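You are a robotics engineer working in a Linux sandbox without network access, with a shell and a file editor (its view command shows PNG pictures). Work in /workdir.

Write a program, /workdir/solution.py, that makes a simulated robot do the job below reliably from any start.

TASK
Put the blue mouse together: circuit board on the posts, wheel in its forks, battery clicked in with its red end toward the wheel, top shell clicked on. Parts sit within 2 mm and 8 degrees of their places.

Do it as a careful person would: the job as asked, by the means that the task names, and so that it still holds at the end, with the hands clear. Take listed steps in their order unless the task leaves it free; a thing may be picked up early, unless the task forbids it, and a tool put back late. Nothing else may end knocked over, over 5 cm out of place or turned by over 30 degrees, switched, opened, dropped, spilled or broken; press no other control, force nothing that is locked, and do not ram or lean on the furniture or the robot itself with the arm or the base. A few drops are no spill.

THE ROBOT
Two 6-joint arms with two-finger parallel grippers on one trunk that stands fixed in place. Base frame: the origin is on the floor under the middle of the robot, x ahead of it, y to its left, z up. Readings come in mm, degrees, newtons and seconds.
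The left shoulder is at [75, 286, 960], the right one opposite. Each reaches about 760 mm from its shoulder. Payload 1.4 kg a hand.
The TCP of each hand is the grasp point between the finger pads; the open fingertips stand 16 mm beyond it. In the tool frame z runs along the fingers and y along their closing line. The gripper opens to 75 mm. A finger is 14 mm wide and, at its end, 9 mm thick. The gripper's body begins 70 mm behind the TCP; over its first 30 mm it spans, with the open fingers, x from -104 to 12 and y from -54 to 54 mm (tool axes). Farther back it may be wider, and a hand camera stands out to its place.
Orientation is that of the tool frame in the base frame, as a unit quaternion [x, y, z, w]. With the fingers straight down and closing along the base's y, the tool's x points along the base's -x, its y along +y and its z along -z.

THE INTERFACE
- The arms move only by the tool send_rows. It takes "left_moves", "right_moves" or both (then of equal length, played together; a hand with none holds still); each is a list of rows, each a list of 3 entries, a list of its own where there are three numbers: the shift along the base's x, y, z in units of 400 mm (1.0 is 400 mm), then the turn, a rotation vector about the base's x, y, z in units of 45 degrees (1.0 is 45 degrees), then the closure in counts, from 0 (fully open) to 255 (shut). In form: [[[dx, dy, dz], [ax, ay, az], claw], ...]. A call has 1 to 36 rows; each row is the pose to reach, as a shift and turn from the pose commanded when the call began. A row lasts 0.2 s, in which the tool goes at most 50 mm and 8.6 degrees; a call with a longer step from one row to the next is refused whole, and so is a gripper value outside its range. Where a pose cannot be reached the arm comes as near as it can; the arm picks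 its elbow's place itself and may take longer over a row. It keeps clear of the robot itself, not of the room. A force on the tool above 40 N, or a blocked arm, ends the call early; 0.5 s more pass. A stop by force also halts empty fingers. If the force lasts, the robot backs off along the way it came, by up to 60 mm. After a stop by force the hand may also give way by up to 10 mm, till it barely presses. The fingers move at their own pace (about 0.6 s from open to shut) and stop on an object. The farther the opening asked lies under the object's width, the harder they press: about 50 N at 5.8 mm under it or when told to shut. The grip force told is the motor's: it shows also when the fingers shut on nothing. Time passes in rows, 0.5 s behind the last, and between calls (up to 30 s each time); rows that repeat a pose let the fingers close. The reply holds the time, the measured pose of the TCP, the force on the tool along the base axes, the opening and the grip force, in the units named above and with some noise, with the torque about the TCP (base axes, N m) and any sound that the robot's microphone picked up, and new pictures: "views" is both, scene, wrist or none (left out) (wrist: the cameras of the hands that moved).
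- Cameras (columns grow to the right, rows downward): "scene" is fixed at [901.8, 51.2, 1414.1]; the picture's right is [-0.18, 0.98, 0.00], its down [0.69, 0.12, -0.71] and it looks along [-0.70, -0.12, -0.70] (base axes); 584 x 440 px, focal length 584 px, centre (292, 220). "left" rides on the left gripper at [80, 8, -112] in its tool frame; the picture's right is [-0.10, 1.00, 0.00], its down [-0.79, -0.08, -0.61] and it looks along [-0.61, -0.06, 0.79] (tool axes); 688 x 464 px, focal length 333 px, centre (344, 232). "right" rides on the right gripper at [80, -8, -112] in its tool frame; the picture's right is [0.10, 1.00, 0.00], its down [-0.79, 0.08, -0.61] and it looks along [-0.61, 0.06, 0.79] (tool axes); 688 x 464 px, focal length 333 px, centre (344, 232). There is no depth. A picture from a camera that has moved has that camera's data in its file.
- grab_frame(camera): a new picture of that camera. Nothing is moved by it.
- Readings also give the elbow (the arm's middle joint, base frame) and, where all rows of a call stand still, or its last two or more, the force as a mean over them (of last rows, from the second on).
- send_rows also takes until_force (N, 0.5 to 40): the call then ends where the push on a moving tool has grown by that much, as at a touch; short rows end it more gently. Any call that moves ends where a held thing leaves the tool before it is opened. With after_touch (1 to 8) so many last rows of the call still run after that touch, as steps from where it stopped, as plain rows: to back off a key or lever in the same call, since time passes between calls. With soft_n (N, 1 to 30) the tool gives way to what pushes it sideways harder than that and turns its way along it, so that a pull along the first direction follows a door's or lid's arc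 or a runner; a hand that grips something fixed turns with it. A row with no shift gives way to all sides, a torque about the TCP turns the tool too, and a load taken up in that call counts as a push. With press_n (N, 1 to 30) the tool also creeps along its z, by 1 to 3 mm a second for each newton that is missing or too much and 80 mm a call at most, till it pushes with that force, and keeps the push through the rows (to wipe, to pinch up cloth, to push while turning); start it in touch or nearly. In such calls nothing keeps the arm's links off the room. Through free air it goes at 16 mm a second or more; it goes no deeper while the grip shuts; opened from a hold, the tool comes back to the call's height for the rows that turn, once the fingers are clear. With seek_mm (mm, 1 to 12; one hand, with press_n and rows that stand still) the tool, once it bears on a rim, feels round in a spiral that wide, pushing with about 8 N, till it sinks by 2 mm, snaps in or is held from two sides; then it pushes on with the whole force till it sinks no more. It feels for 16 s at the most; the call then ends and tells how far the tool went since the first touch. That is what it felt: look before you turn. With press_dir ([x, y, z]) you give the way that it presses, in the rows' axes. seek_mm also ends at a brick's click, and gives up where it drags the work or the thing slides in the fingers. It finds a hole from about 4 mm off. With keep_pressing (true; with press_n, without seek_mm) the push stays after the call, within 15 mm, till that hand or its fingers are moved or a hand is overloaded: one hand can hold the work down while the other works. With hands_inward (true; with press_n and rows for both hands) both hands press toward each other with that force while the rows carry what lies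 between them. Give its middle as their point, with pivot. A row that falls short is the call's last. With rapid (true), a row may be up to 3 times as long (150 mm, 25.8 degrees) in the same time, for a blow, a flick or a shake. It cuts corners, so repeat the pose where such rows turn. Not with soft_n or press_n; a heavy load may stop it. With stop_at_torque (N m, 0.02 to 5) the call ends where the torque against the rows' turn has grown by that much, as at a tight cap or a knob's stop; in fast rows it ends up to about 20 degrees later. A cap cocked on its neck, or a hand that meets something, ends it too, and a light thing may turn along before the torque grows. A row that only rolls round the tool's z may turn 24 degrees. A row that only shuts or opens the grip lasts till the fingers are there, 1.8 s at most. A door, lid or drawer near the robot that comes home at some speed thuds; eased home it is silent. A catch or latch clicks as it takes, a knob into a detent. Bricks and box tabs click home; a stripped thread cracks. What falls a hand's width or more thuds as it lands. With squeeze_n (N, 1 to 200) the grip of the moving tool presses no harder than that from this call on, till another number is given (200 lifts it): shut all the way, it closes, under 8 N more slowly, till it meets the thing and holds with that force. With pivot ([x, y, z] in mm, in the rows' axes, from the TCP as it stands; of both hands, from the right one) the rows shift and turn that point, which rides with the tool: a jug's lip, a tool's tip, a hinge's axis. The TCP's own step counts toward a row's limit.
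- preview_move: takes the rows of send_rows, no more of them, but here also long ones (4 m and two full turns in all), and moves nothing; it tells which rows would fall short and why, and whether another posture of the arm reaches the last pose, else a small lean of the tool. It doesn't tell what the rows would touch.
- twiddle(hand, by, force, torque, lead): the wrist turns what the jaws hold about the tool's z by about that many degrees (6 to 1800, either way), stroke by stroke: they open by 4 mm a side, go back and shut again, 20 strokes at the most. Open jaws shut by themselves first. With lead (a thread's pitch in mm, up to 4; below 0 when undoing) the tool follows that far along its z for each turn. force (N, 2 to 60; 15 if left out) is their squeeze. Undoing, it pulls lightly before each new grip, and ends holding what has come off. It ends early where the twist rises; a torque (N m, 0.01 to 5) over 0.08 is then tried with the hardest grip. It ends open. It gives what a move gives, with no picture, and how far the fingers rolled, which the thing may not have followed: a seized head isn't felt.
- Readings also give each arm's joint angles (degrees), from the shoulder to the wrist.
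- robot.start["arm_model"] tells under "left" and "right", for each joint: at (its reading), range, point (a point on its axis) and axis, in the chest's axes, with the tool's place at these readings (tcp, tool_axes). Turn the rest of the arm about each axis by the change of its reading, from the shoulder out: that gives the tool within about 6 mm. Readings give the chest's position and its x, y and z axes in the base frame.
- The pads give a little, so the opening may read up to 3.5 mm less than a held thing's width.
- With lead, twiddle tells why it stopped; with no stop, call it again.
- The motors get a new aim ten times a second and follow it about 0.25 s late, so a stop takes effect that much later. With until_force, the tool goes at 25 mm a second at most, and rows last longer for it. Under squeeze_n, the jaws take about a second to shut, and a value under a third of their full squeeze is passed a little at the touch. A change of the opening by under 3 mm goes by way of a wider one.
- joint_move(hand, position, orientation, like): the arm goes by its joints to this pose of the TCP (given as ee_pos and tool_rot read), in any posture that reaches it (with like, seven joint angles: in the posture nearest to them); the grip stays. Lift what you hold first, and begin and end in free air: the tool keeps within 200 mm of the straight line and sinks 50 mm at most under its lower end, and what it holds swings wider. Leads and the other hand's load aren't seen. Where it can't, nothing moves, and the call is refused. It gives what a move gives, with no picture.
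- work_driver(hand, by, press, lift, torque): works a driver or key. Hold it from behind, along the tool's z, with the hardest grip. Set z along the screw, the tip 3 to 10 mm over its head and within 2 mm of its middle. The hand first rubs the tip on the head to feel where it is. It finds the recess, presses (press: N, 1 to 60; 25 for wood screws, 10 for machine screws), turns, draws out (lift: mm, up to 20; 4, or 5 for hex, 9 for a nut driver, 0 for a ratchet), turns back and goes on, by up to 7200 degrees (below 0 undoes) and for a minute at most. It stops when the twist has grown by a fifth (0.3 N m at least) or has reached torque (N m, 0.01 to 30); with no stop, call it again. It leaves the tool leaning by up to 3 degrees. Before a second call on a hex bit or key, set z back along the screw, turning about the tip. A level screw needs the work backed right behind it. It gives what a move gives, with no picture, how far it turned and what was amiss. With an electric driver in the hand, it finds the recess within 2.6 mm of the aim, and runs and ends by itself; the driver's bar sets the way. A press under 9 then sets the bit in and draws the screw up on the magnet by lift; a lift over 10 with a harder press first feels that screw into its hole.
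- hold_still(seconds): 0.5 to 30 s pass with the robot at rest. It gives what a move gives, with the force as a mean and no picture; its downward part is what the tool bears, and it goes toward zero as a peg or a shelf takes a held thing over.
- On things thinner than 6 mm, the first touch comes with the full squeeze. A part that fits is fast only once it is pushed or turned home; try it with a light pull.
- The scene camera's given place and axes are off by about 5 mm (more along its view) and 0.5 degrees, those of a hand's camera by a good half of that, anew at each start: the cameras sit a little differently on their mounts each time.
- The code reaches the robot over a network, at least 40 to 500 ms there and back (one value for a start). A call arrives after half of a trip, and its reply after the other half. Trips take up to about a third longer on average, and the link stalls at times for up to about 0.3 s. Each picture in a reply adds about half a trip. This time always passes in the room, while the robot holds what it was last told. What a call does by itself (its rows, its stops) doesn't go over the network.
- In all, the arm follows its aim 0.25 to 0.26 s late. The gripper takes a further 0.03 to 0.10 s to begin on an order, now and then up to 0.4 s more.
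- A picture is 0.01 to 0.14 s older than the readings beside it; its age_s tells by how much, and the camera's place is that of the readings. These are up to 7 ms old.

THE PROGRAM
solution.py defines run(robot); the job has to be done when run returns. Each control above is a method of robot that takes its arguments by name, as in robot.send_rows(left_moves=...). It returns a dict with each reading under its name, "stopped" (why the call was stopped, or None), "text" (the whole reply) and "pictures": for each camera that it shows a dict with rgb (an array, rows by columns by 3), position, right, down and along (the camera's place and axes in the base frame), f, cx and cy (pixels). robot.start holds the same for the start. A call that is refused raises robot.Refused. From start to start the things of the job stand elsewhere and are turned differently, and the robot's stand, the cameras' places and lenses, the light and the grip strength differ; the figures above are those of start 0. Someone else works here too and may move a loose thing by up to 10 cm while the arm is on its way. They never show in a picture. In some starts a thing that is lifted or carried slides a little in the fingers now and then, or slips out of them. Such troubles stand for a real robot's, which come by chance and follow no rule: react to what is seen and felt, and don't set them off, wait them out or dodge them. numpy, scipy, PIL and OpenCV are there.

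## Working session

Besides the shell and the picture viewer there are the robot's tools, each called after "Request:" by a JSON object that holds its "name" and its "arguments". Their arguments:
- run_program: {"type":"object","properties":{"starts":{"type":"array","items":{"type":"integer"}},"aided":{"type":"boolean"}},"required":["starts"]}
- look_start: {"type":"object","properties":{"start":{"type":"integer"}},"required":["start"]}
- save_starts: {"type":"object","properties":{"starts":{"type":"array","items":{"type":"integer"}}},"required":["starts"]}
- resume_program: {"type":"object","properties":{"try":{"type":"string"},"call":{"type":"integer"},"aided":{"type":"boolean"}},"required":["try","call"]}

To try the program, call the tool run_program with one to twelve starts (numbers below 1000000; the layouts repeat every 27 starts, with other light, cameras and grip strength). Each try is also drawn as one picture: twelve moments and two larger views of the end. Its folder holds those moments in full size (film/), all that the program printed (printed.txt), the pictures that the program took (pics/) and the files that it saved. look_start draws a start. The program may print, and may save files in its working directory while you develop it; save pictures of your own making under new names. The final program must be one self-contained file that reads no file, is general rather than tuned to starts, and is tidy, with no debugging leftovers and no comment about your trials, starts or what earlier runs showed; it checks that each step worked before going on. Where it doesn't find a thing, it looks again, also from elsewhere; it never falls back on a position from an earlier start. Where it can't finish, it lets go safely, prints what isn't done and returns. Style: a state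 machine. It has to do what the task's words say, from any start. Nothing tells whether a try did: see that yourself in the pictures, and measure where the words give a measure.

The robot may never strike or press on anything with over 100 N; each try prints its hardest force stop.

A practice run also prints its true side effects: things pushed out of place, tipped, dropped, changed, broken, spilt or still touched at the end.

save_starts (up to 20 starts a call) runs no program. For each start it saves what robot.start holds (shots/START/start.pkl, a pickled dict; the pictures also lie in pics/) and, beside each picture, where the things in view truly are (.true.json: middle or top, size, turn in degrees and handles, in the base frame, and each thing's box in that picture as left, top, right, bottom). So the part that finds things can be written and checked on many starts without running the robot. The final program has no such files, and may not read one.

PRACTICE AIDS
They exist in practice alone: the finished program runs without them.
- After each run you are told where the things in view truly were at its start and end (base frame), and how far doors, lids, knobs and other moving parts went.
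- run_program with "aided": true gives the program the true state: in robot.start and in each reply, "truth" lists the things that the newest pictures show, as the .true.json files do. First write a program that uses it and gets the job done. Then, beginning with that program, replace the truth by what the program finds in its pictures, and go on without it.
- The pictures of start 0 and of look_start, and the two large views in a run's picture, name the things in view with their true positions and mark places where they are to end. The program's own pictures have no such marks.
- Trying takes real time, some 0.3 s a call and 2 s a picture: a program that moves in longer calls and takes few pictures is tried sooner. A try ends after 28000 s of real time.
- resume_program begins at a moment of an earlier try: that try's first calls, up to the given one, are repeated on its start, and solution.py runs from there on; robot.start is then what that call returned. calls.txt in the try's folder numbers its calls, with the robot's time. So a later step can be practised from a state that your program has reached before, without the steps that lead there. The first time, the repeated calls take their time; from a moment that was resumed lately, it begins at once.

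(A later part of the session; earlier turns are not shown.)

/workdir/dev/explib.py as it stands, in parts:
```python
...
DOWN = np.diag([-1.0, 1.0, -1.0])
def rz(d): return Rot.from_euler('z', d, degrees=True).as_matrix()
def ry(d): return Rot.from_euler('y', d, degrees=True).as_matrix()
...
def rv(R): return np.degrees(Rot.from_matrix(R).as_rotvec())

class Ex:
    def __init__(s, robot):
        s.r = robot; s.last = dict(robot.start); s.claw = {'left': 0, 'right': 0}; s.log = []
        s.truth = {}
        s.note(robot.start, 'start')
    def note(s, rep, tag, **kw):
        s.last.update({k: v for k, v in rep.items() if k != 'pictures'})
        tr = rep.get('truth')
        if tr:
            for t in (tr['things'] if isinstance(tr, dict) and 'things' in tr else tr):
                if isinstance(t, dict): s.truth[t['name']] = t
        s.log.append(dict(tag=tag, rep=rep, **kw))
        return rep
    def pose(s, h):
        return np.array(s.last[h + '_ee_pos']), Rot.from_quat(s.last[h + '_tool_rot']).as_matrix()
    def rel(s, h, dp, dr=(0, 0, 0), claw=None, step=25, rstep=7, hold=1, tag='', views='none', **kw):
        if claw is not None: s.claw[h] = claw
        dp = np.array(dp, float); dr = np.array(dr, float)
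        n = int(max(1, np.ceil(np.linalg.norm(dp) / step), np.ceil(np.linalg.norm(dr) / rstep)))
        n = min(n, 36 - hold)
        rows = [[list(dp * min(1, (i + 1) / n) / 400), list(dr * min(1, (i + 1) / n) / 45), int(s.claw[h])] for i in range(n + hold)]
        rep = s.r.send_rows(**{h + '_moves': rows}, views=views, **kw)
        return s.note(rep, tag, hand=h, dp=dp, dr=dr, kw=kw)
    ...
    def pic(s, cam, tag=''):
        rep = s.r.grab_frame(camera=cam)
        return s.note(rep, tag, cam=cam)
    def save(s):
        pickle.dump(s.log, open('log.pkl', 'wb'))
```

```bash
cd /workdir; ls runs/004_start0 runs/004_start0/pics | head -40; cut -c1-900 runs/004_start0/printed.txt | head -80; head -20 runs/004_start0/calls.txt | cut -c1-200
```

```text
runs/004_start0:
calls.txt
film
film.png
log.pkl
pics
printed.txt
solution.py

runs/004_start0/pics:
000_left.json
000_left.png
000_right.json
000_right.png
000_scene.json
000_scene.png
005_right.json
005_right.png
009_right.json
009_right.png
012_right.json
012_right.png
016_right.json
016_right.png
020_right.json
020_right.png
023_right.json
023_right.png
027_right.json
027_right.png
031_right.json
031_right.png
035_right.json
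035_right.png
039_right.json
039_right.png
043_right.json
043_right.png
046_right.json
046_right.png
['Refused', 'start']
[{'name': 'mouse circuit board', 'centre': [544.0, -49.0, 776.0], 'size': [35.0, 36.0, 18.0], 'yaw': 112.0, 'tilt': 17, 'foot_top_z': [760.0, 791.0]}, {'name': 'orange scroll wheel', 'centre': [350.0, 53.0, 777.0], 'size': [17.0, 24.0, 24.0], 'yaw': -45.0, 'tilt': 15, 'foot_top_z': [763.0, 792.0]}, {'name': 'mouse battery', 'centre': [425.0, -72.0, 771.0], 'size': [14.0, 50.0, 14.0], 'yaw': -45.0, 'tilt': 11, 'foot_top_z': [763.0, 780.0]}, {'name': 'blue top shell', 'centre': [470.0, -117.0, 778.0], 'size': [58.0, 116.0, 28.0], 'yaw': -45.0, 'tilt': 0, 'foot_top_z': [764.0, 792.0]}, {'name': 'mouse bottom shell', 'centre': [375.0, -21.0, 772.0], 'size': [58.0, 116.0, 16.0], 'yaw': -45.0, 'tilt': 0, 'foot_top_z': [764.0, 780.0]}, {'name': 'shallow service tray', 'centre': [378.0, -25.0, 770.0], 'size': [350.0, 160.0, 20.0], 'yaw': -45.0, 'tilt': 0, 'foot_top_z': [760.0, 780.0]}, {'name': 
goto left [260 300 980] err [ 0.2  0.1 -0.4] [ 0.1 -0.1 -0.1] F [1.2, -1.1, 2.2] None q [0.0, -6.2, 0.0, 110.5, 75.6, 90.1, -0.1] t 3.0
goto right [375. -21. 832.] err [-1.5 -1.6  1.6] [0.1 0.2 0.1] F [-1.1, -0.8, -0.1] None q [37.8, 46.2, 0.0, 73.6, 60.4, 89.8, 37.7] t 6.2
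goto right [375. -21. 832.] err [1.4 1.4 0.5] [0.2 0.  0.1] F [-1.6, -0.5, 0.3] None q [37.8, 47.0, 0.0, 72.3, 60.6, 89.8, 37.7] t 7.7
time_s: 7.7
left_ee_pos: [259.9, 300.4, 979.5]
left_tool_rot: [0.001, 1.0, 0.001, 0.0]
left_contact_force: [0.7, -0.4, 0.5]
left_ft_torque: [0.01, 0.01, 0.06]
left_opening: 75.3
left_grasp_force: 0.0
left_joint angles: [0.0, -6.2, 0.0, 110.5, 75.6, 90.1, -0.1]
left_elbow: [53.6, 299.2, 1222.3]
right_ee_pos: [376.4, -19.6, 832.5]
right_tool_rot: [-0.001, 1.0, 0.002, 0.0]
right_contact_force: [-1.6, -0.5, 0.3]
right_ft_torque: [0.04, -0.01, 0.01]
right_opening: 74.8
right_grasp_force: 0.0
right_joint angles: [37.8, 47.0, 0.0, 72.3, 60.6, 89.8, 37.7]
right_elbow: [227.4, -169.2, 1141.9]
right joints allow a turn about the tool's z of: [80.0, -160.0]
chest position: [0.0, 0.0, 960.0]
chest axes: [[1.0, 0.0, 0.0], [0.0, 1.0, 0.0], [0.0, 0.0, 1.0]]
taken
dict_keys(['stopped', 'text', 'taken', 'truth', 'pictures'])
[{'name': 'mouse circuit board', 'centre': [544.0, -49.0, 776.0], 'size': [35.0, 36.0, 18.0], 'yaw': 112.0, 'tilt': 17, 'foot_top_z': [760.0, 791.0]}, {'name': 'orange scroll wheel', 'centre': [350.0, 53.0, 777.0], 'size': [17.0, 24.0, 24.0], 'yaw': -45.0, 'tilt': 15, 'foot_top_z': [763.0, 792.0]}, {'name': 'mouse battery', 'centre': [425.0, -72.0, 771.0], 'size': [14.0, 50.0, 14.0], 'yaw': -45.0, 'tilt': 11, 'foot_top_z': [763.0, 780.0]}, {'name': 'blue top shell', 'centre': [470.0, -117.0, 778.0], 'size': [58.0, 116.0, 28.0], 'yaw': -45.0, 'tilt': 0, 'foot_top_z': [764.0, 792.0]}, {'name': 'mouse bottom shell', 'centre': [375.0, -21.0, 772.0], 'size': [58.0, 116.0, 16.0], 'yaw': -45.0, 'tilt': 0, 'foot_top_z': [764.0, 780.0]}, {'name': 'shallow service tray', 'centre': [378.0, -25.0, 770.0], 'size': [350.0, 160.0, 20.0], 'yaw': -45.0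, 'tilt': 0, 'foot_top_z': [760.0, 780.0]}, {'name': 
goto right [375. -21. 832.] err [-1.4  1.1 -4.2] [-0.8  0.7  0.3] F [0.3, 0.8, -0.7] None q [35.9, 41.4, 0.0, 83.3, 56.4, 90.2, 80.6] t 11.0
goto right [375. -21. 832.] err [ 0.2 -0.5 -0.3] [-0.  -0.1 -0.2] F [0.6, 1.3, 0.5] None q [35.6, 40.1, 0.0, 84.6, 55.4, 90.1, 80.7] t 12.4
goto right [375. -21. 832.] err [ 0.7 -1.2  0.3] [ 0.  -0.2 -0. ] F [-1.6, -1.2, -0.3] None q [35.6, 36.0, 0.0, 91.4, 52.5, 90.0, 105.7] t 15.0
goto right [375. -21. 832.] err [ 0.2 -0.3  0.3] [ 0.1 -0.2 -0. ] F [1.0, 0.2, -0.4] None q [35.7, 35.9, 0.0, 91.4, 52.5, 90.1, 105.7] t 16.4
goto right [375. -21. 832.] err [2.3 0.7 3.5] [ 0.5 -0.3 -0.6] F [-1.0, -1.1, -0.2] None q [37.6, 46.3, 0.0, 72.7, 60.4, 89.8, 38.2] t 20.7
goto right [375. -21. 832.] err [0.5 1.6 1.9] [ 0.2 -0.1  0.2] F [0.4, -0.4, 1.1] None q [38.0, 46.6, 0.0, 72.6, 60.6, 89.9, 37.8] t 22.2
goto right [375. -21. 832.] err [-1.6 -1.5 -2.8] [-0.5 -0.1 -0.2] F [1.7, 1.9, -0.3] None q [42.0, 49.2, 0.0, 69.2, 61.9, 90.4, -2.8] t 25.6
goto right [375. -21. 832.] err [-0.9 -0.7 -0.1] [-0.4 -0.  -0.1] F [-1.1, -1.2, -0.6] None q [42.0, 49.2, 0.0, 68.4, 62.6, 90.3, -2.9] t 26.9
goto right [375. -21. 832.] err [ 0.  -2.2 -3.5] [-0.4  0.6  0. ] F [-4.1, -3.4, -0.1] None q [45.5, 46.4, 0.0, 74.3, 60.0, 89.9, -44.5] t 30.3
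goto right [375. -21. 832.] err [-0.5  1.6 -1.2] [0.1 0.1 0.4] F [-0.2, 0.1, -0.4] None q [45.9, 46.2, 0.0, 74.1, 59.8, 89.9, -44.5] t 31.9
goto right [375. -21. 832.] err [0.4 1.3 1.7] [ 0.4  0.1 -0. ] F [-0.1, -1.9, -0.1] None q [47.5, 39.0, 0.0, 86.0, 54.8, 89.8, -87.4] t 35.2
goto right [375. -21. 832.] err [-0.4 -0.3  0. ] [ 0.3  0.1 -0. ] F [0.6, 0.1, -0.5] None q [47.4, 38.7, 0.0, 86.8, 54.4, 89.7, -87.5] t 36.6
goto right [350.  53. 832.] err [0.3 0.9 3.6] [ 0.3 -0.4  0.2] F [-3.3, -5.4, -0.1] None q [56.1, 48.2, 0.0, 69.3, 62.0, 90.1, -79.1] t 39.4
goto right [350.  53. 832.] err [ 1.4 -0.6  0.8] [-0.1  0.  -0. ] F [-0.1, 0.4, -0.1] None q [55.8, 48.9, 0.0, 68.7, 62.5, 90.0, -79.1] t 40.8
goto right [350.  53. 832.] err [-2.3  0.5 -2.1] [-0.   0.4  0.2] F [-5.6, -5.9, -0.8] None q [50.2, 60.3, 0.0, 48.2, 71.8, 89.7, 5.0] t 45.2
goto right [350.  53. 832.] err [-0.2  0.5 -2. ] [0.1 0.  0. ] F [1.1, 0.4, 0.4] None q [50.1, 60.2, 0.0, 48.2, 71.5, 89.9, 5.2] t 46.6
goto right [350.  53. 832.] err [ 0.4 -0.9 -0.5] [-0.3  0.2 -0. ] F [1.3, 1.7, 0.2] None q [45.0, 47.0, 0.0, 72.5, 60.9, 90.0, 89.9] t 51.1
goto right [350.  53. 832.] err [-0.2 -0.9 -1. ] [-0.3  0.2 -0. ] F [0.4, 0.0, 0.3] None q [45.0, 47.0, 0.0, 72.6, 60.9, 90.0, 90.1] t 52.5
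goto right [544. -49. 831.] err [-32.6  34.6   5.6] [ 2.5 -4.8 -0.3] F [0.5, 0.2, -1.4] None q [27.8, 75.2, 0.0, 17.3, 82.2, 90.0, 73.1] t 55.8
goto right [544. -49. 831.] err [-22.8  36.6  10.8] [ 3.7 -7.1 -0.3] F [-4.2, -2.4, 0.4] None q [27.5, 73.8, 0.0, 19.0, 79.1, 90.1, 72.8] t 56.9
goto right [544. -49. 831.] err [-27.2  34.   -1.3] [  6.8  -2.2 -88.1] F [0.0, -1.0, -1.4] None q [27.5, 76.8, 0.0, 15.6, 81.2, 90.0, 70.7] t 58.8
goto right [544. -49. 831.] err [-31.9  30.6  -7.4] [  5.3  -1.9 -86.2] F [-0.1, 0.4, -2.7] None q [27.5, 78.1, 0.0, 14.2, 82.6, 90.1, 68.8] t 59.9
goto right [544. -49. 831.] err [-30.6  29.8   6.5] [   9.4    3.8 -172.6] F [0.3, 0.9, -0.7] None q [27.5, 74.0, 0.0, 19.3, 80.0, 90.2, 65.4] t 61.8
goto right [544. -49. 831.] err [-35.8  26.1 -13. ] [   6.5    2.3 -169.5] F [-4.2, -1.9, -1.4] None q [27.6, 77.6, 0.0, 16.3, 81.4, 90.2, 62.1] t 63.0
goto right [425. -72. 826.] err [-14.7 -10.2  11.7] [ 0.8 -2.9  0.1] F [0.9, 0.6, 0.2] None q [38.5, 33.0, 0.0, 95.4, 48.9, 91.3, -96.7] t 69.8
goto right [425. -72. 826.] err [-1.   1.6  3.1] [ 0.2 -0.6  0.3] F [-4.9, -3.4, -0.3] None q [38.1, 39.1, 0.0, 87.0, 53.3, 90.2, -97.2] t 71.2
goto right [425. -72. 826.] err [1.1 1.3 1. ] [ 0.2 -0.3  0.3] F [3.6, 3.2, 0.6] None q [33.2, 51.8, 0.0, 64.8, 63.1, 89.9, -12.1] t 75.7
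goto right [425. -72. 826.] err [ 0.   0.2 -0.6] [ 0.1 -0.1  0. ] F [0.8, -0.1, 0.2] None q [33.2, 51.9, 0.0, 65.0, 63.1, 89.9, -12.0] t 77.0
goto right [425. -72. 826.] err [-2.  -0.9 -3.5] [-0.1  0.4 -0. ] F [2.7, 1.6, -0.6] None q [26.4, 44.4, 0.0, 79.2, 56.7, 89.8, 71.4] t 81.5
goto right [425. -72. 826.] err [ 0.9 -0.5 -0.2] [ 0.4  0.1 -0.2] F [1.4, 1.2, -0.7] None q [26.2, 44.2, 0.0, 78.7, 56.9, 89.7, 71.4] t 82.9
goto right [ 470. -117.  833.] err [0.2 1.7 3.4] [ 0.2 -0.7 -0.3] F [-2.8, -0.7, 0.3] None q [19.2, 48.7, 0.0, 68.1, 62.4, 90.1, 64.5] t 85.4
goto right [ 470. -117.  833.] err [ 0.8 -0.5  1. ] [ 0.1 -0.   0.2] F [-0.5, 0.2, -0.3] None q [18.9, 49.6, 0.0, 67.2, 63.1, 90.0, 63.8] t 86.8
goto right [ 470. -117.  833.] err [-0.4 -2.4 -4.8] [-0.5 -0.1 -0.8] F [2.1, -0.1, -0.8] None q [25.8, 56.6, 0.0, 55.6, 68.0, 90.4, -18.5] t 91.3
goto right [ 470. -117.  833.] err [-1.5 -1.7 -2.4] [-0.3  0.1  0.4] F [-0.5, -0.3, -0.2] None q [25.9, 56.3, 0.0, 55.7, 68.3, 90.2, -19.5] t 92.9
goto right [ 470. -117.  833.] err [1.3 2.4 2.6] [ 0.1  0.8 -0. ] F [0.8, -0.2, -0.2] None q [29.4, 43.0, 0.0, 78.5, 59.2, 89.5, -105.6] t 97.4
goto right [ 470. -117.  833.] err [-0.6  0.3  0.2] [0.2 0.2 0.2] F [0.6, 0.4, -0.4] None q [29.4, 42.0, 0.0, 80.9, 57.2, 89.7, -105.8] t 98.7
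1 3.0 s send_rows
2 6.2 s send_rows
3 7.7 s send_rows
4 8.2 s grab_frame
5 11.0 s send_rows
6 12.4 s send_rows
7 12.8 s grab_frame
8 15.0 s send_rows
9 16.4 s send_rows
10 17.0 s grab_frame
11 20.7 s send_rows
12 22.2 s send_rows
13 22.7 s grab_frame
14 25.6 s send_rows
15 26.9 s send_rows
16 27.5 s grab_frame
17 30.3 s send_rows
18 31.9 s send_rows
19 32.4 s grab_frame
20 35.2 s send_rows
```

```bash
cd /workdir; cat > dev/tools.py <<'EOF'
import pickle, numpy as np, cv2, glob
def load(run):
    d=glob.glob(f'/workdir/runs/{run}*')[0]
    return pickle.load(open(d+'/log.pkl','rb'))
def pics(log):
    out=[]
    for l in log:
        for c,p in l['rep'].get('pictures',{}).items():
            out.append((l['tag'],c,p))
    return out
def bgr(p): return np.ascontiguousarray(p['rgb'][:,:,::-1])
def proj(p,X):
    X=np.atleast_2d(X)-p['position']
    z=X@p['along']
    return np.stack([p['cx']+p['f']*(X@p['right'])/z,p['cy']+p['f']*(X@p['down'])/z],1)
def crop(im,c,w,h,s,interp=cv2.INTER_CUBIC):
    M=np.array([[s,0,-(c[0]-w/2)*s],[0,s,-(c[1]-h/2)*s]],float)
    return cv2.warpAffine(im,M,(int(w*s),int(h*s)),flags=interp)
def sheet(ims,n,name):
    h=max(i.shape[0] for i in ims); w=max(i.shape[1] for i in ims)
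    ims=[cv2.copyMakeBorder(i if i.ndim==3 else cv2.cvtColor(i,cv2.COLOR_GRAY2BGR),0,h-i.shape[0],0,w-i.shape[1],cv2.BORDER_CONSTANT) for i in ims]
    while len(ims)%n: ims.append(np.zeros_like(ims[0]))
    cv2.imwrite(f'/workdir/view/{name}.png',np.vstack([np.hstack(ims[i:i+n]) for i in range(0,len(ims),n)]))
def label(im,t):
    im=im.copy(); cv2.putText(im,t,(4,16),0,0.55,(0,0,0),3); cv2.putText(im,t,(4,16),0,0.55,(0,255,255),1); return im
EOF
cd dev; python3 -c "
from tools import *
P=[x for x in pics(load('004')) if x[0].startswith('base')]
ims=[]
for t,c,p in P[:6]:
    u=proj(p,[375,-21,772])[0]
    ims.append(label(crop(bgr(p),u,240,220,2.4),t))
sheet(ims,3,'w')
"
```

```text
(no output)
```

View /workdir/view/w.png

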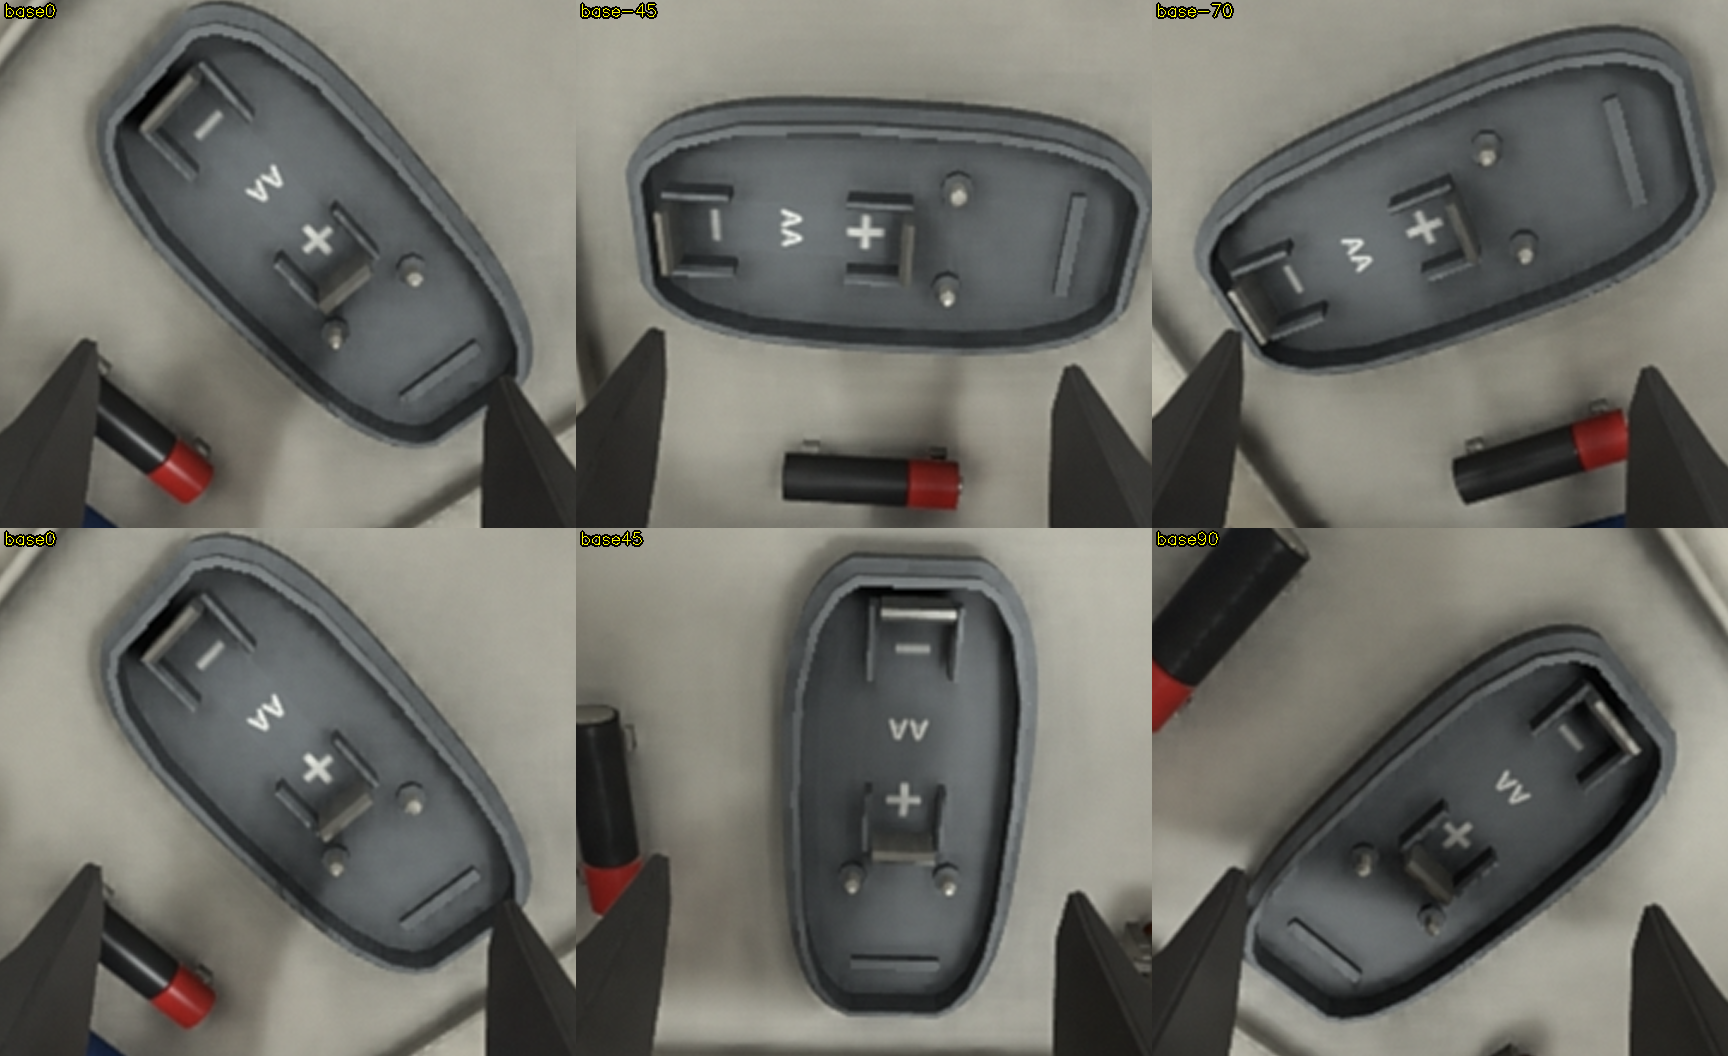

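```bash
cd /workdir/dev; python3 -c "
from tools import *
P=pics(load('004'))
C=dict(wheel=[350,53,777],board=[544,-49,776],battery=[425,-72,771],top=[470,-117,778])
ims=[]
for t,c,p in P:
  for k in C:
    if t.startswith(k):
      u=proj(p,C[k])[0]
      s={'wheel':5,'board':4,'battery':3,'top':1.7}[k]
      ims.append(label(crop(bgr(p),u,420/s,420/s,s),t))
sheet(ims,4,'w')
"
```

```text
(no output)
```

View /workdir/view/w.png

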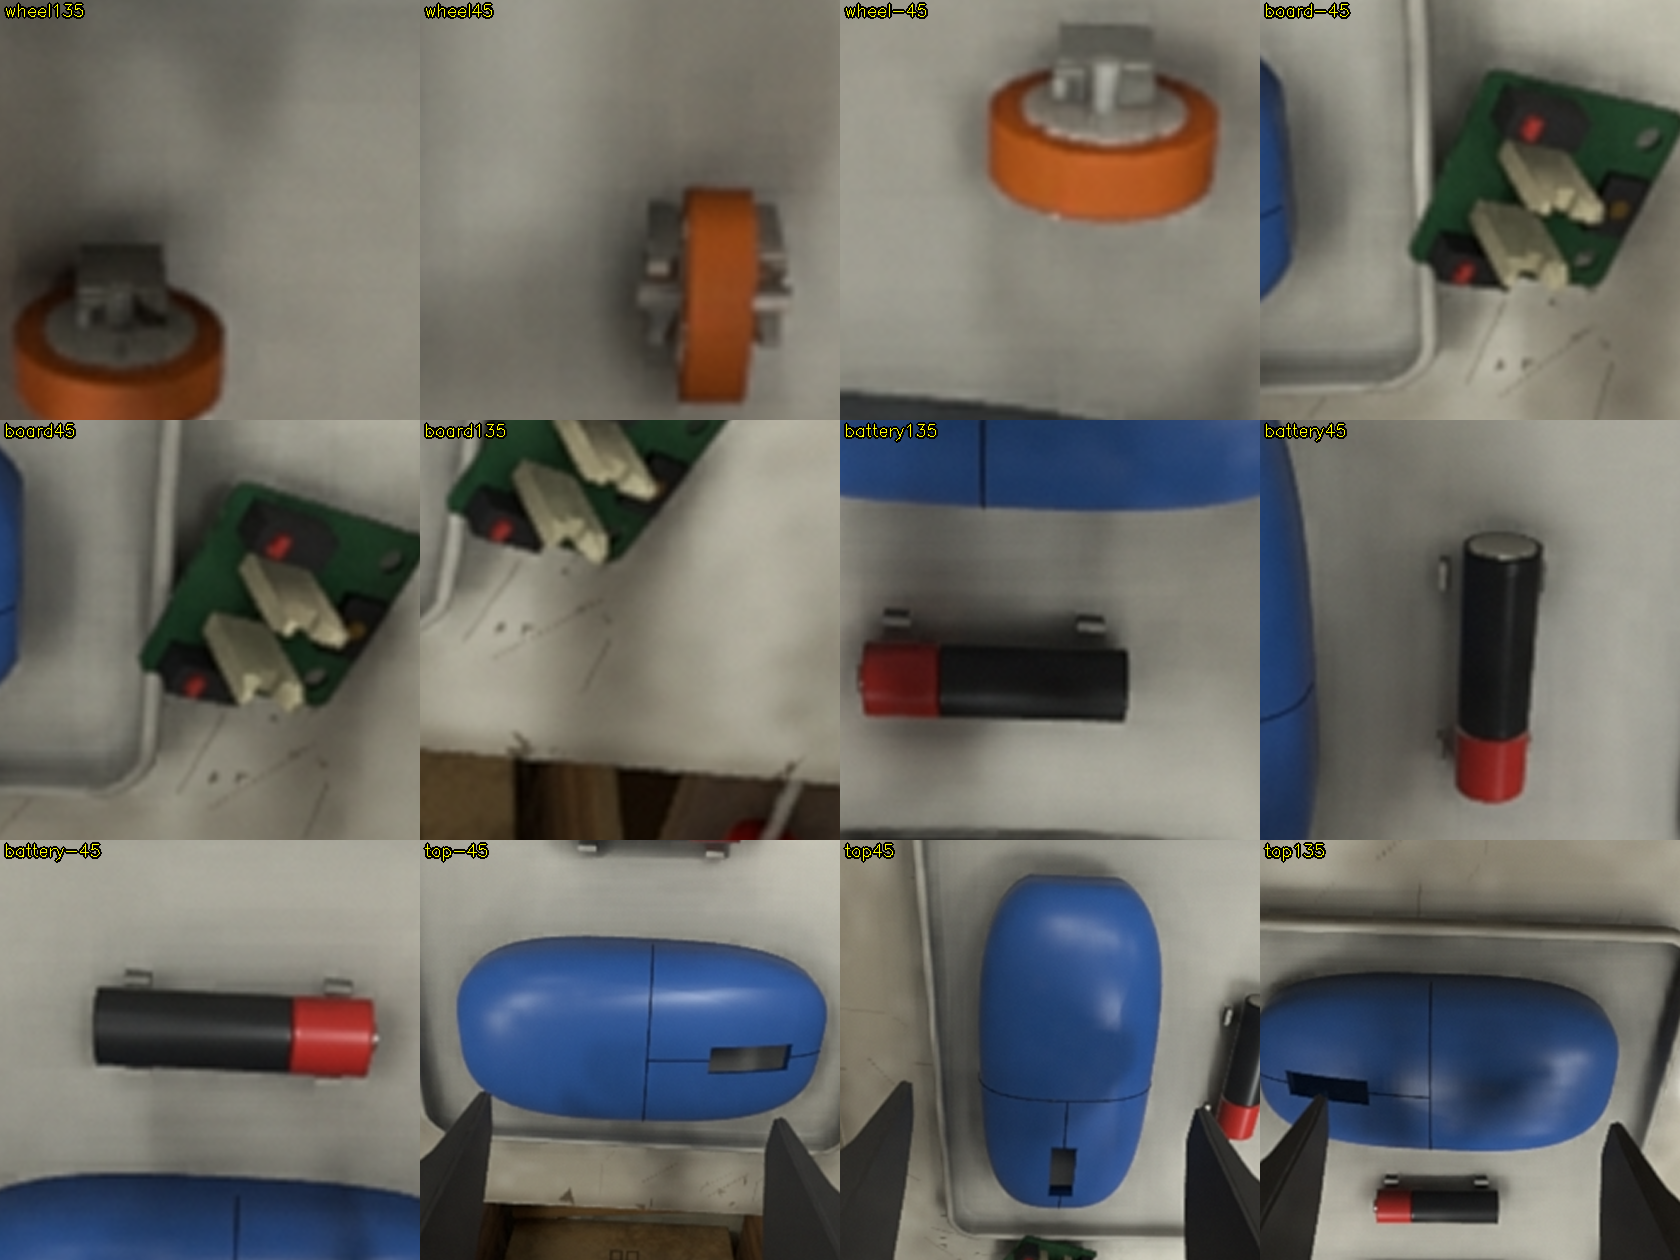

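```bash
cd /workdir; cat > dev/kin.py <<'EOF'
import numpy as np
from scipy.spatial.transform import Rotation as Rot
J6 = [0, 1, 3, 4, 5, 6]
def rotvec(v):
    a = np.linalg.norm(v)
    if a < 1e-12: return np.eye(3)
    x, y, z = v / a
    K = np.array([[0, -z, y], [z, 0, -x], [-y, x, 0]])
    return np.eye(3) + np.sin(a) * K + (1 - np.cos(a)) * K @ K
def logrot(R): return Rot.from_matrix(R).as_rotvec()
class Kin:
    def __init__(s, start, h):
        m = start['arm_model'][h]
        c = np.array(start['chest position']); A = np.array(start['chest axes']).T
        s.at = np.radians(np.array(m['at'])[J6]); s.rng = np.radians(np.array(m['range'])[J6])
        s.pt = np.array(m['point'])[J6] @ A.T + c
        s.ax = np.array(m['axis'])[J6] @ A.T
        s.ax /= np.linalg.norm(s.ax, axis=1)[:, None]
        s.p0 = A @ np.array(m['tcp']) + c
        s.R0 = Rot.from_matrix(A @ np.array(m['tool_axes']).T).as_matrix()
    def fk(s, q, jac=False):
        R = np.eye(3); t = np.zeros(3); P = []; Ax = []
        for i in range(6):
            P.append(R @ s.pt[i] + t); Ax.append(R @ s.ax[i])
            r = rotvec(s.ax[i] * (q[i] - s.at[i]))
            t = t + R @ (s.pt[i] - r @ s.pt[i]); R = R @ r
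        p = R @ s.p0 + t
        if not jac: return p, R @ s.R0
        P = np.array(P); Ax = np.array(Ax)
        return p, R @ s.R0, np.vstack([np.cross(Ax, p - P).T, Ax.T]), P
    def ik(s, p, R, q0, margin=0.0):
        q = np.array(q0, float); W = np.array([1, 1, 1, 300, 300, 300.])
        lo = s.rng[:, 0] + margin; hi = s.rng[:, 1] - margin
        for i in range(60):
            p1, R1, J, _ = s.fk(q, True)
            e = np.r_[p - p1, logrot(R @ R1.T)] * W
            if np.linalg.norm(e) < 1e-3: break
            J = J * W[:, None]
            dq = np.linalg.solve(J.T @ J + 25 * np.eye(6), J.T @ e)
            dq *= min(1, 0.4 / np.abs(dq).max())
            q = np.clip(q + dq, lo, hi)
        return q, np.linalg.norm(e)
EOF
cd dev; python3 -c "
from tools import *
from kin import *
L=load('004'); st=L[0]['rep']; K=Kin(st,'right')
for l in L[1:]:
    r=l['rep']
    if 'right_ee_pos' not in r: continue
    q=np.radians(np.array(r['right_joint angles'])[J6])
    p,R=K.fk(q); Rm=Rot.from_quat(r['right_tool_rot']).as_matrix()
    print(np.round(p-r['right_ee_pos'],1),np.round(np.degrees(logrot(R@Rm.T)),2))
" | head -24
python3 -c "
from tools import *
from kin import *
L=load('004'); st=L[0]['rep']
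np.set_printoptions(precision=2,suppress=True,linewidth=150)
for h in ['left','right']:
    K=Kin(st,h); p,R,J,P=K.fk(np.radians([0,0,90,90,90,0]),True); print(p,R,P,J[3:].T,sep='\n')
last=None
for l in L:
    r=l['rep']
    if 'right_ee_pos' in r: last=r
    if 'right' in r.get('pictures',{}):
        c=r['pictures']['right']; Rm=Rot.from_quat(last['right_tool_rot']).as_matrix()
        print(Rm.T@(c['position']-last['right_ee_pos']), np.degrees(Rot.from_matrix(Rm.T@np.c_[c['right'],c['down'],c['along']]).as_rotvec()))
" | head -45
```

```text
[ 0.1 -0.2  0.1] [-0.14  0.04  0.02]
[-0.6  0.1 -0.7] [-0.08  0.05 -0.01]
[-0.  -0.2 -0.3] [-0.01  0.04 -0.01]
[ 0.2 -0.1 -0.2] [ 0.02  0.06 -0.03]
[-0.4 -0.1 -0.3] [-0.09  0.13  0.08]
[-0.   0.3 -0.1] [ 0.03  0.08 -0.05]
[ 0.3 -0.2  0.5] [-0.08  0.    0.05]
[ 0.2 -0.1  0. ] [ 0.07 -0.01 -0.02]
[-0.5  0.1 -0.1] [-0.02  0.02 -0.03]
[-0.1  0.2 -0.5] [-0.03  0.02  0.03]
[0.  0.4 0.1] [ 0.01 -0.03 -0.02]
[-0.2  0.   0.1] [-0.02 -0.    0.  ]
[ 0.1  0.1 -0.2] [-0.08  0.06 -0.  ]
[ 0.3  0.1 -0.4] [-0.12 -0.07 -0.07]
[-0.1 -0.3  0.1] [-0.02  0.03 -0.07]
[-0.1 -0.   0.1] [ 0.03  0.03 -0.03]
[ 0.1 -0.3  0.1] [ 0.03  0.01 -0.07]
[ 0.3 -0.5 -0. ] [-0.01  0.06  0.02]
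[ 0.1 -0.1  0.4] [ 0.04 -0.03 -0.13]
[-0.4  0.1 -0.2] [-0.01  0.05  0.13]
[-0.1 -0.2 -0.1] [-0.08  0.12 -0.07]
[-0.4 -0.2 -0.4] [-0.01  0.07  0.03]
[ 0.4 -0.3 -0.1] [-0.08 -0.08 -0.  ]
[ 0.  -0.4 -0.2] [-0.06  0.09 -0.04]
[ 280.99  299.98 1043.63]
[[-1. -0. -0.]
 [-0.  1.  0.]
 [ 0.  0. -1.]]
[[  60.    300.    919.1 ]
 [  80.03  299.95  960.  ]
 [  80.03  300.   1224.03]
 [ 324.96  300.01 1283.99]
 [ 364.53  299.98 1209.98]
 [ 324.98  300.02 1174.68]]
[[ 0.  0. -1.]
 [-0.  1.  0.]
 [-0.  1. -0.]
 [-0.  1. -0.]
 [ 1.  0. -0.]
 [ 0. -0.  1.]]
[ 280.96 -299.98 1043.7 ]
[[-1. -0.  0.]
 [-0.  1.  0.]
 [-0.  0. -1.]]
[[  60.   -300.    919.1 ]
 [  79.95 -299.98  960.  ]
 [  79.99 -299.96 1224.05]
 [ 324.95 -299.94 1284.04]
 [ 364.45 -300.   1209.97]
 [ 324.94 -300.01 1174.74]]
[[ 0.  0.  1.]
 [-0.  1.  0.]
 [-0.  1.  0.]
 [-0.  1. -0.]
 [-1. -0.  0.]
 [ 0.  0. -1.]]
[  80.42   -7.03 -112.08] [-30.59 -27.78  81.03]
[  80.11   -6.89 -111.53] [-30.51 -27.95  80.99]
[  81.23   -7.52 -111.76] [-30.51 -27.79  80.91]
[  81.18   -7.83 -111.78] [-30.57 -27.85  80.97]
[  80.6    -6.73 -111.89] [-30.55 -27.72  81.08]
[  79.58   -6.65 -112.04] [-30.46 -27.7   81.11]
[  78.8    -7.48 -112.02] [-30.55 -27.55  81.09]
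[  79.39   -8.13 -111.8 ] [-30.6  -27.68  81.12]
[  78.15   -8.18 -111.86] [-30.58 -27.69  81.  ]
[  79.75   -6.75 -112.17] [-30.51 -27.66  81.15]
[  81.12   -7.4  -112.29] [-30.47 -27.81  81.02]
[  82.29  -10.27 -102.29] [-28.86 -28.52  80.63]
[  81.63   -8.45 -109.62] [-29.81 -27.99  80.89]
```

```bash
cd /workdir; cat >> dev/explib.py <<'EOF'
    def q(s, h):
        return np.radians(np.array(s.last[h + '_joint angles'])[J6])
    def solve(s, h, p, R):
        K = s.K[h]; best = None
        for r6 in (-1.4, 0, 1.4):
            q0 = np.array([np.arctan2(p[1] - K.pt[0][1], p[0] - 60) * K.ax[0][2], 0.6, 1.4, 1.0, 1.57, r6])
            q, e = K.ik(p, R, q0, margin=np.radians([5, 5, 20, 4, 5, 4]))
            if e < 0.1: return q
        return None
    def travel(s, h, p, R, hold=2, **kw):
        K = s.K[h]; q1 = s.solve(h, np.array(p, float), R)
        if q1 is None: return None
        for rnd in range(3):
            q0 = s.q(h); p0, R0 = s.pose(h); pa, Ra = K.fk(q0)
            frac = min(1, 2.6 / max(1e-6, np.abs(q1 - q0).max()))
            qe = q0 + (q1 - q0) * frac
            pe = K.fk(qe)[0]
            for n in range(1, 34):
                rows = []; ok = True; pl, Rl = pa, Ra
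                for i in range(1, n + 1):
                    pi, Ri = K.fk(q0 + (qe - q0) * i / n)
                    pi[2] = max(pi[2], pa[2] + (pe[2] - pa[2]) * i / n)
                    if np.linalg.norm(pi - pl) > 40 or np.linalg.norm(rv(Ri @ Rl.T)) > 8: ok = False
                    pl, Rl = pi, Ri
                    rows.append([list((pi - pa) / 400), list(rv(Ri @ Ra.T) / 45), s.claw[h]])
                if ok: break
            rep = s.note(s.r.send_rows(**{h + '_moves': rows + [rows[-1]] * hold}, **kw), 'travel', hand=h, rows=rows)
            if frac == 1: break
        return rep
    def view(s, h, c, yaw, pitch, dist, tag, up=0):
        R = rz(yaw) @ DOWN @ ry(pitch)
        cam = np.array([80, 8 if h == 'left' else -8, -112.])
        al = np.array([-0.61, -0.06 if h == 'left' else 0.06, 0.79])
        dn = np.array([-0.79, 0, -0.61])
        d = al - dn * np.tan(np.radians(up)); d /= np.linalg.norm(d)
        hull = np.array([[0, 45, 16], [0, -45, 16], [-104, 54, -70], [-104, -54, -70], [100, 25, -100], [100, -25, -100.]])
        lim = np.array([812, 812, 850, 850, 825, 825])
        while True:
            p = np.array(c) - R @ (cam + d * dist)
            if ((hull @ R.T + p)[:, 2] >= lim).all(): break
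            dist += 3
        if s.solve(h, p, R) is None: print('skip', tag, yaw, pitch); return
        p0, R0 = s.pose(h)
        if np.linalg.norm(rv(R @ R0.T)) > 30 or np.linalg.norm(p - p0) > 60:
            s.rel(h, [0, 0, max(0, 850 - p0[2])])
            s.travel(h, p + [0, 0, max(0, 850 - p[2])], R)
        s.travel(h, p, R, hold=5)
        s.pic(h, f'{tag}_{yaw}_{pitch}')
EOF
sed -i 's/s.truth = {}$/s.truth = {}; s.K = {h: Kin(robot.start, h) for h in ("left", "right")}/' dev/explib.py
cat > dev/ex2.py <<'EOF'
def run(robot):
    e = Ex(robot)
    try:
        h = 'left'
        e.travel('right', [260, -300, 980], DOWN)
        e.travel(h, [400, 200, 860], DOWN, hold=0)
        def show(t):
            p, R = e.pose(h); print(t, e.last['time_s'], p, np.round(rv(R @ DOWN.T), 2), e.last[h + '_contact_force'], e.last[h + '_joint angles'])
        show('arrive')
        for i in range(5):
            e.note(robot.hold_still(seconds=0.5), 'hold'); show('hold')
        e.note(robot.hold_still(seconds=5), 'hold'); show('hold5')
        for ax in range(3):
            for sg in (1, -1):
                for i in range(7):
                    d = np.zeros(3); d[ax] = sg * 1.0
                    e.rel(h, d, hold=2); show(f'step {ax} {sg}')
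        for i in range(6):
            d = np.random.RandomState(i).uniform(-20, 20, 3)
            e.rel(h, d); e.rel(h, -d, hold=3); show('back')
            rows = []
            for k in range(16):
                a = 8 * (1 - k / 16) * (1 if k // 2 % 2 else -1)
                rows.append([[a / 400, a / 400, a / 400], [0, 0, 0], 0])
            rows += [[[0, 0, 0], [0, 0, 0], 0]] * 3
            e.note(robot.send_rows(left_moves=rows), 'dither'); show('dither')
        C = dict(base=[382, 250, 772], wheel=[310, 285, 777], battery=[452, 250, 771], top=[515, 250, 778], board=[256, 269, 777])
        for k in ['base', 'board', 'wheel', 'top']:
            for yaw in [-100, -50, 0, 45, 90]:
                for pitch, up in ([(25, 15), (-25, 12)] if yaw in (-100, 0, 90) else [(0, 15)]):
                    e.view(h, C[k], yaw, pitch, 120, k, up)
    finally:
        e.save()
EOF
cat dev/kin.py dev/explib.py dev/ex2.py > solution.py
```

```text
(no output)
```

Request:
{"name": "run_program", "arguments": {"starts": [11]}}

```text
start 11: the program ran to its end; ended at 351 s after 182 calls; force stops 0; side effects: none; picture: runs/005_start11/film.png
truly, at the start (base frame, mm): mouse circuit board middle [256.0, 269.0, 777.0], turned 27.0 degrees; orange scroll wheel middle [310.0, 285.0, 777.0], turned 0.0 degrees; mouse battery middle [452.0, 250.0, 771.0], turned 0.0 degrees; blue top shell middle [515.0, 250.0, 778.0], turned 0.0 degrees; 8 mm case screw middle [323.0, 421.0, 773.0], turned -63.0 degrees; 8 mm case screw middle [314.0, 417.0, 772.0], turned -162.0 degrees; 6 mm case screw middle [308.0, 399.0, 767.0], turned -100.0 degrees; screw tub middle [318.0, 438.0, 787.0], turned 0.0 degrees; 8 mm case screw middle [329.0, 396.0,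 767.0], turned 105.0 degrees; 8 mm case screw middle [329.0, 403.0, 767.0], turned -63.0 degrees; 8 mm case screw middle [320.0, 409.0, 768.0], turned -149.0 degrees; 8 mm case screw middle [284.0, 406.0, 769.0], turned -90.0 degrees; 6 mm case screw middle [305.0, 411.0, 767.0], turned 174.0 degrees; 8 mm case screw middle [323.0, 426.0, 772.0], turned -88.0 degrees; 6 mm case screw middle [298.0, 413.0, 767.0], turned -78.0 degrees; 8 mm case screw middle [324.0, 415.0, 768.0], turned -30.0 degrees
truly, at the end (base frame, mm): orange scroll wheel middle [310.0, 285.0, 777.0], turned 0.0 degrees; mouse battery middle [452.0, 250.0, 771.0], turned 0.0 degrees; blue top shell middle [515.0, 250.0, 778.0], turned 0.0 degrees; shallow service tray middle [385.0, 250.0, 770.0], turned 0.0 degrees; mouse bottom shell middle [380.0, 250.0, 772.0], turned 0.0 degrees; bench drawer middle [315.0, 290.0, 661.0], slid to 0.0 (shut 0.0, open 300.0); screw tub middle [318.0, 438.0, 787.0], turned 0.0 degrees; wireless mouse middle [462.0, 598.0, 825.0], turned -70.0 degrees; red screwdriver middle [734.0, 455.0, 673.0], turned 180.0 degrees; memory stick middle [310.0, 581.0, 823.0], turned -85.0 degrees; yellow screwdriver middle [102.0, 382.0, 766.0], turned 174.0 degrees; memory stick middle [312.0, 594.0, 819.0], turned 91.0 degrees; memory stick middle [278.0, 576.0, 827.0], turned 96.0 degrees; memory stick middle [310.0, 611.0, 815.0], turned -79.0 degrees; smartphone middle [144.0, 453.0, 764.0], turned -10.0 degrees; old modem middle [725.0, 592.0, 700.0], turned 0.0 degrees
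truly, parts that move: bench drawer slides from 0 (shut) to 300 (open) mm: 0 at the start, 0 to 0 on the way, 0 at the end
step 2 1 71.5 [399.9 201.6 862.6] [0.   0.34 0.11] [0.1, 0.1, -0.6] [14.3, 31.8, 0.0, 90.8, 57.7, 89.9, 14.4]
step 2 1 73.0 [399.8 201.6 863.7] [0.   0.34 0.11] [0.5, -0.3, -0.6] [14.3, 31.7, 0.0, 90.8, 57.8, 89.9, 14.4]
step 2 1 74.5 [399.7 201.2 864.7] [0.   0.46 0.  ] [0.5, -0.5, -0.8] [14.4, 31.6, 0.0, 90.6, 58.1, 89.9, 14.4]
step 2 -1 76.1 [399.8 201.5 864.6] [0.   0.46 0.11] [-0.4, -0.2, -0.2] [14.4, 31.7, 0.0, 90.6, 58.1, 89.9, 14.4]
step 2 -1 77.7 [399.8 201.4 864.7] [0.   0.46 0.11] [0.2, -0.6, -1.0] [14.4, 31.7, 0.0, 90.6, 58.1, 89.9, 14.4]
step 2 -1 79.2 [399.8 201.1 864.2] [0.   0.34 0.  ] [1.2, -0.3, 0.4] [14.4, 31.7, 0.0, 90.7, 57.9, 89.9, 14.5]
step 2 -1 80.8 [399.5 200.9 863.5] [0.   0.34 0.11] [1.3, -0.4, 0.5] [14.4, 31.7, 0.0, 90.9, 57.8, 89.9, 14.5]
step 2 -1 82.5 [398.8 200.9 862.7] [0.   0.46 0.  ] [1.2, 0.4, 0.3] [14.5, 31.7, 0.0, 91.1, 57.7, 89.9, 14.5]
step 2 -1 84.2 [399.1 200.8 862.6] [0.   0.34 0.  ] [1.0, -0.4, -0.4] [14.5, 31.7, 0.0, 91.1, 57.6, 89.9, 14.5]
step 2 -1 85.9 [399.8 200.8 861.9] [-0.11  0.23  0.11] [0.0, -0.3, -0.5] [14.4, 31.7, 0.0, 91.2, 57.3, 89.9, 14.5]
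back 89.0 [400.6 201.  861.8] [-0.11  0.    0.11] [0.4, 0.0, 0.6] [14.4, 31.7, 0.0, 91.2, 57.1, 89.9, 14.5]
dither 93.7 [401.2 199.8 861.3] [-0.11 -0.11  0.23] [0.7, 1.0, 0.5] [14.5, 31.8, 0.0, 91.1, 57.0, 89.9, 14.7]
back 96.8 [398.  202.9 855.8] [0.   0.46 0.11] [-0.6, 0.1, -1.4] [14.2, 31.9, 0.0, 92.3, 56.2, 89.9, 14.3]
dither 101.7 [398.9 200.9 858.5] [0.   0.34 0.11] [-0.2, 0.7, -0.5] [14.5, 32.0, 0.0, 91.6, 56.8, 89.9, 14.6]
back 104.8 [400.1 199.7 859.2] [-0.11  0.23  0.23] [-0.3, -0.3, 0.6] [14.6, 32.0, 0.0, 91.3, 56.8, 89.9, 14.7]
dither 109.5 [399.8 199.6 859.8] [-0.11  0.23  0.  ] [0.7, 1.1, 0.1] [14.6, 32.0, 0.0, 91.2, 57.0, 89.9, 14.6]
back 112.7 [399.9 201.6 857.7] [0.   0.34 0.11] [-0.6, 0.4, -0.4] [14.3, 32.1, 0.0, 91.6, 56.6, 89.9, 14.4]
dither 117.5 [400.7 199.9 859.8] [-0.11  0.    0.23] [-0.1, -0.7, 0.1] [14.5, 31.9, 0.0, 91.3, 56.7, 89.9, 14.7]
back 121.0 [399.7 200.9 857.9] [0.11 0.57 0.11] [1.7, 0.3, 0.6] [14.4, 32.4, 0.0, 91.1, 57.1, 89.9, 14.5]
dither 125.7 [400.5 200.  860.3] [-0.11 -0.11  0.23] [-0.6, 0.9, -0.6] [14.5, 31.7, 0.0, 91.5, 56.7, 89.9, 14.7]
back 128.9 [401.8 198.3 860.2] [-0.34 -0.57  0.11] [-0.8, 1.0, -0.5] [14.7, 31.6, 0.0, 91.6, 56.2, 89.9, 14.8]
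dither 133.8 [400.4 201.1 859.2] [-0.11  0.11  0.23] [-1.3, 1.0, 0.2] [14.4, 31.9, 0.0, 91.4, 56.7, 89.9, 14.5]
skip base 0 25
skip board 0 -25
skip board 90 -25
skip top 0 25
```

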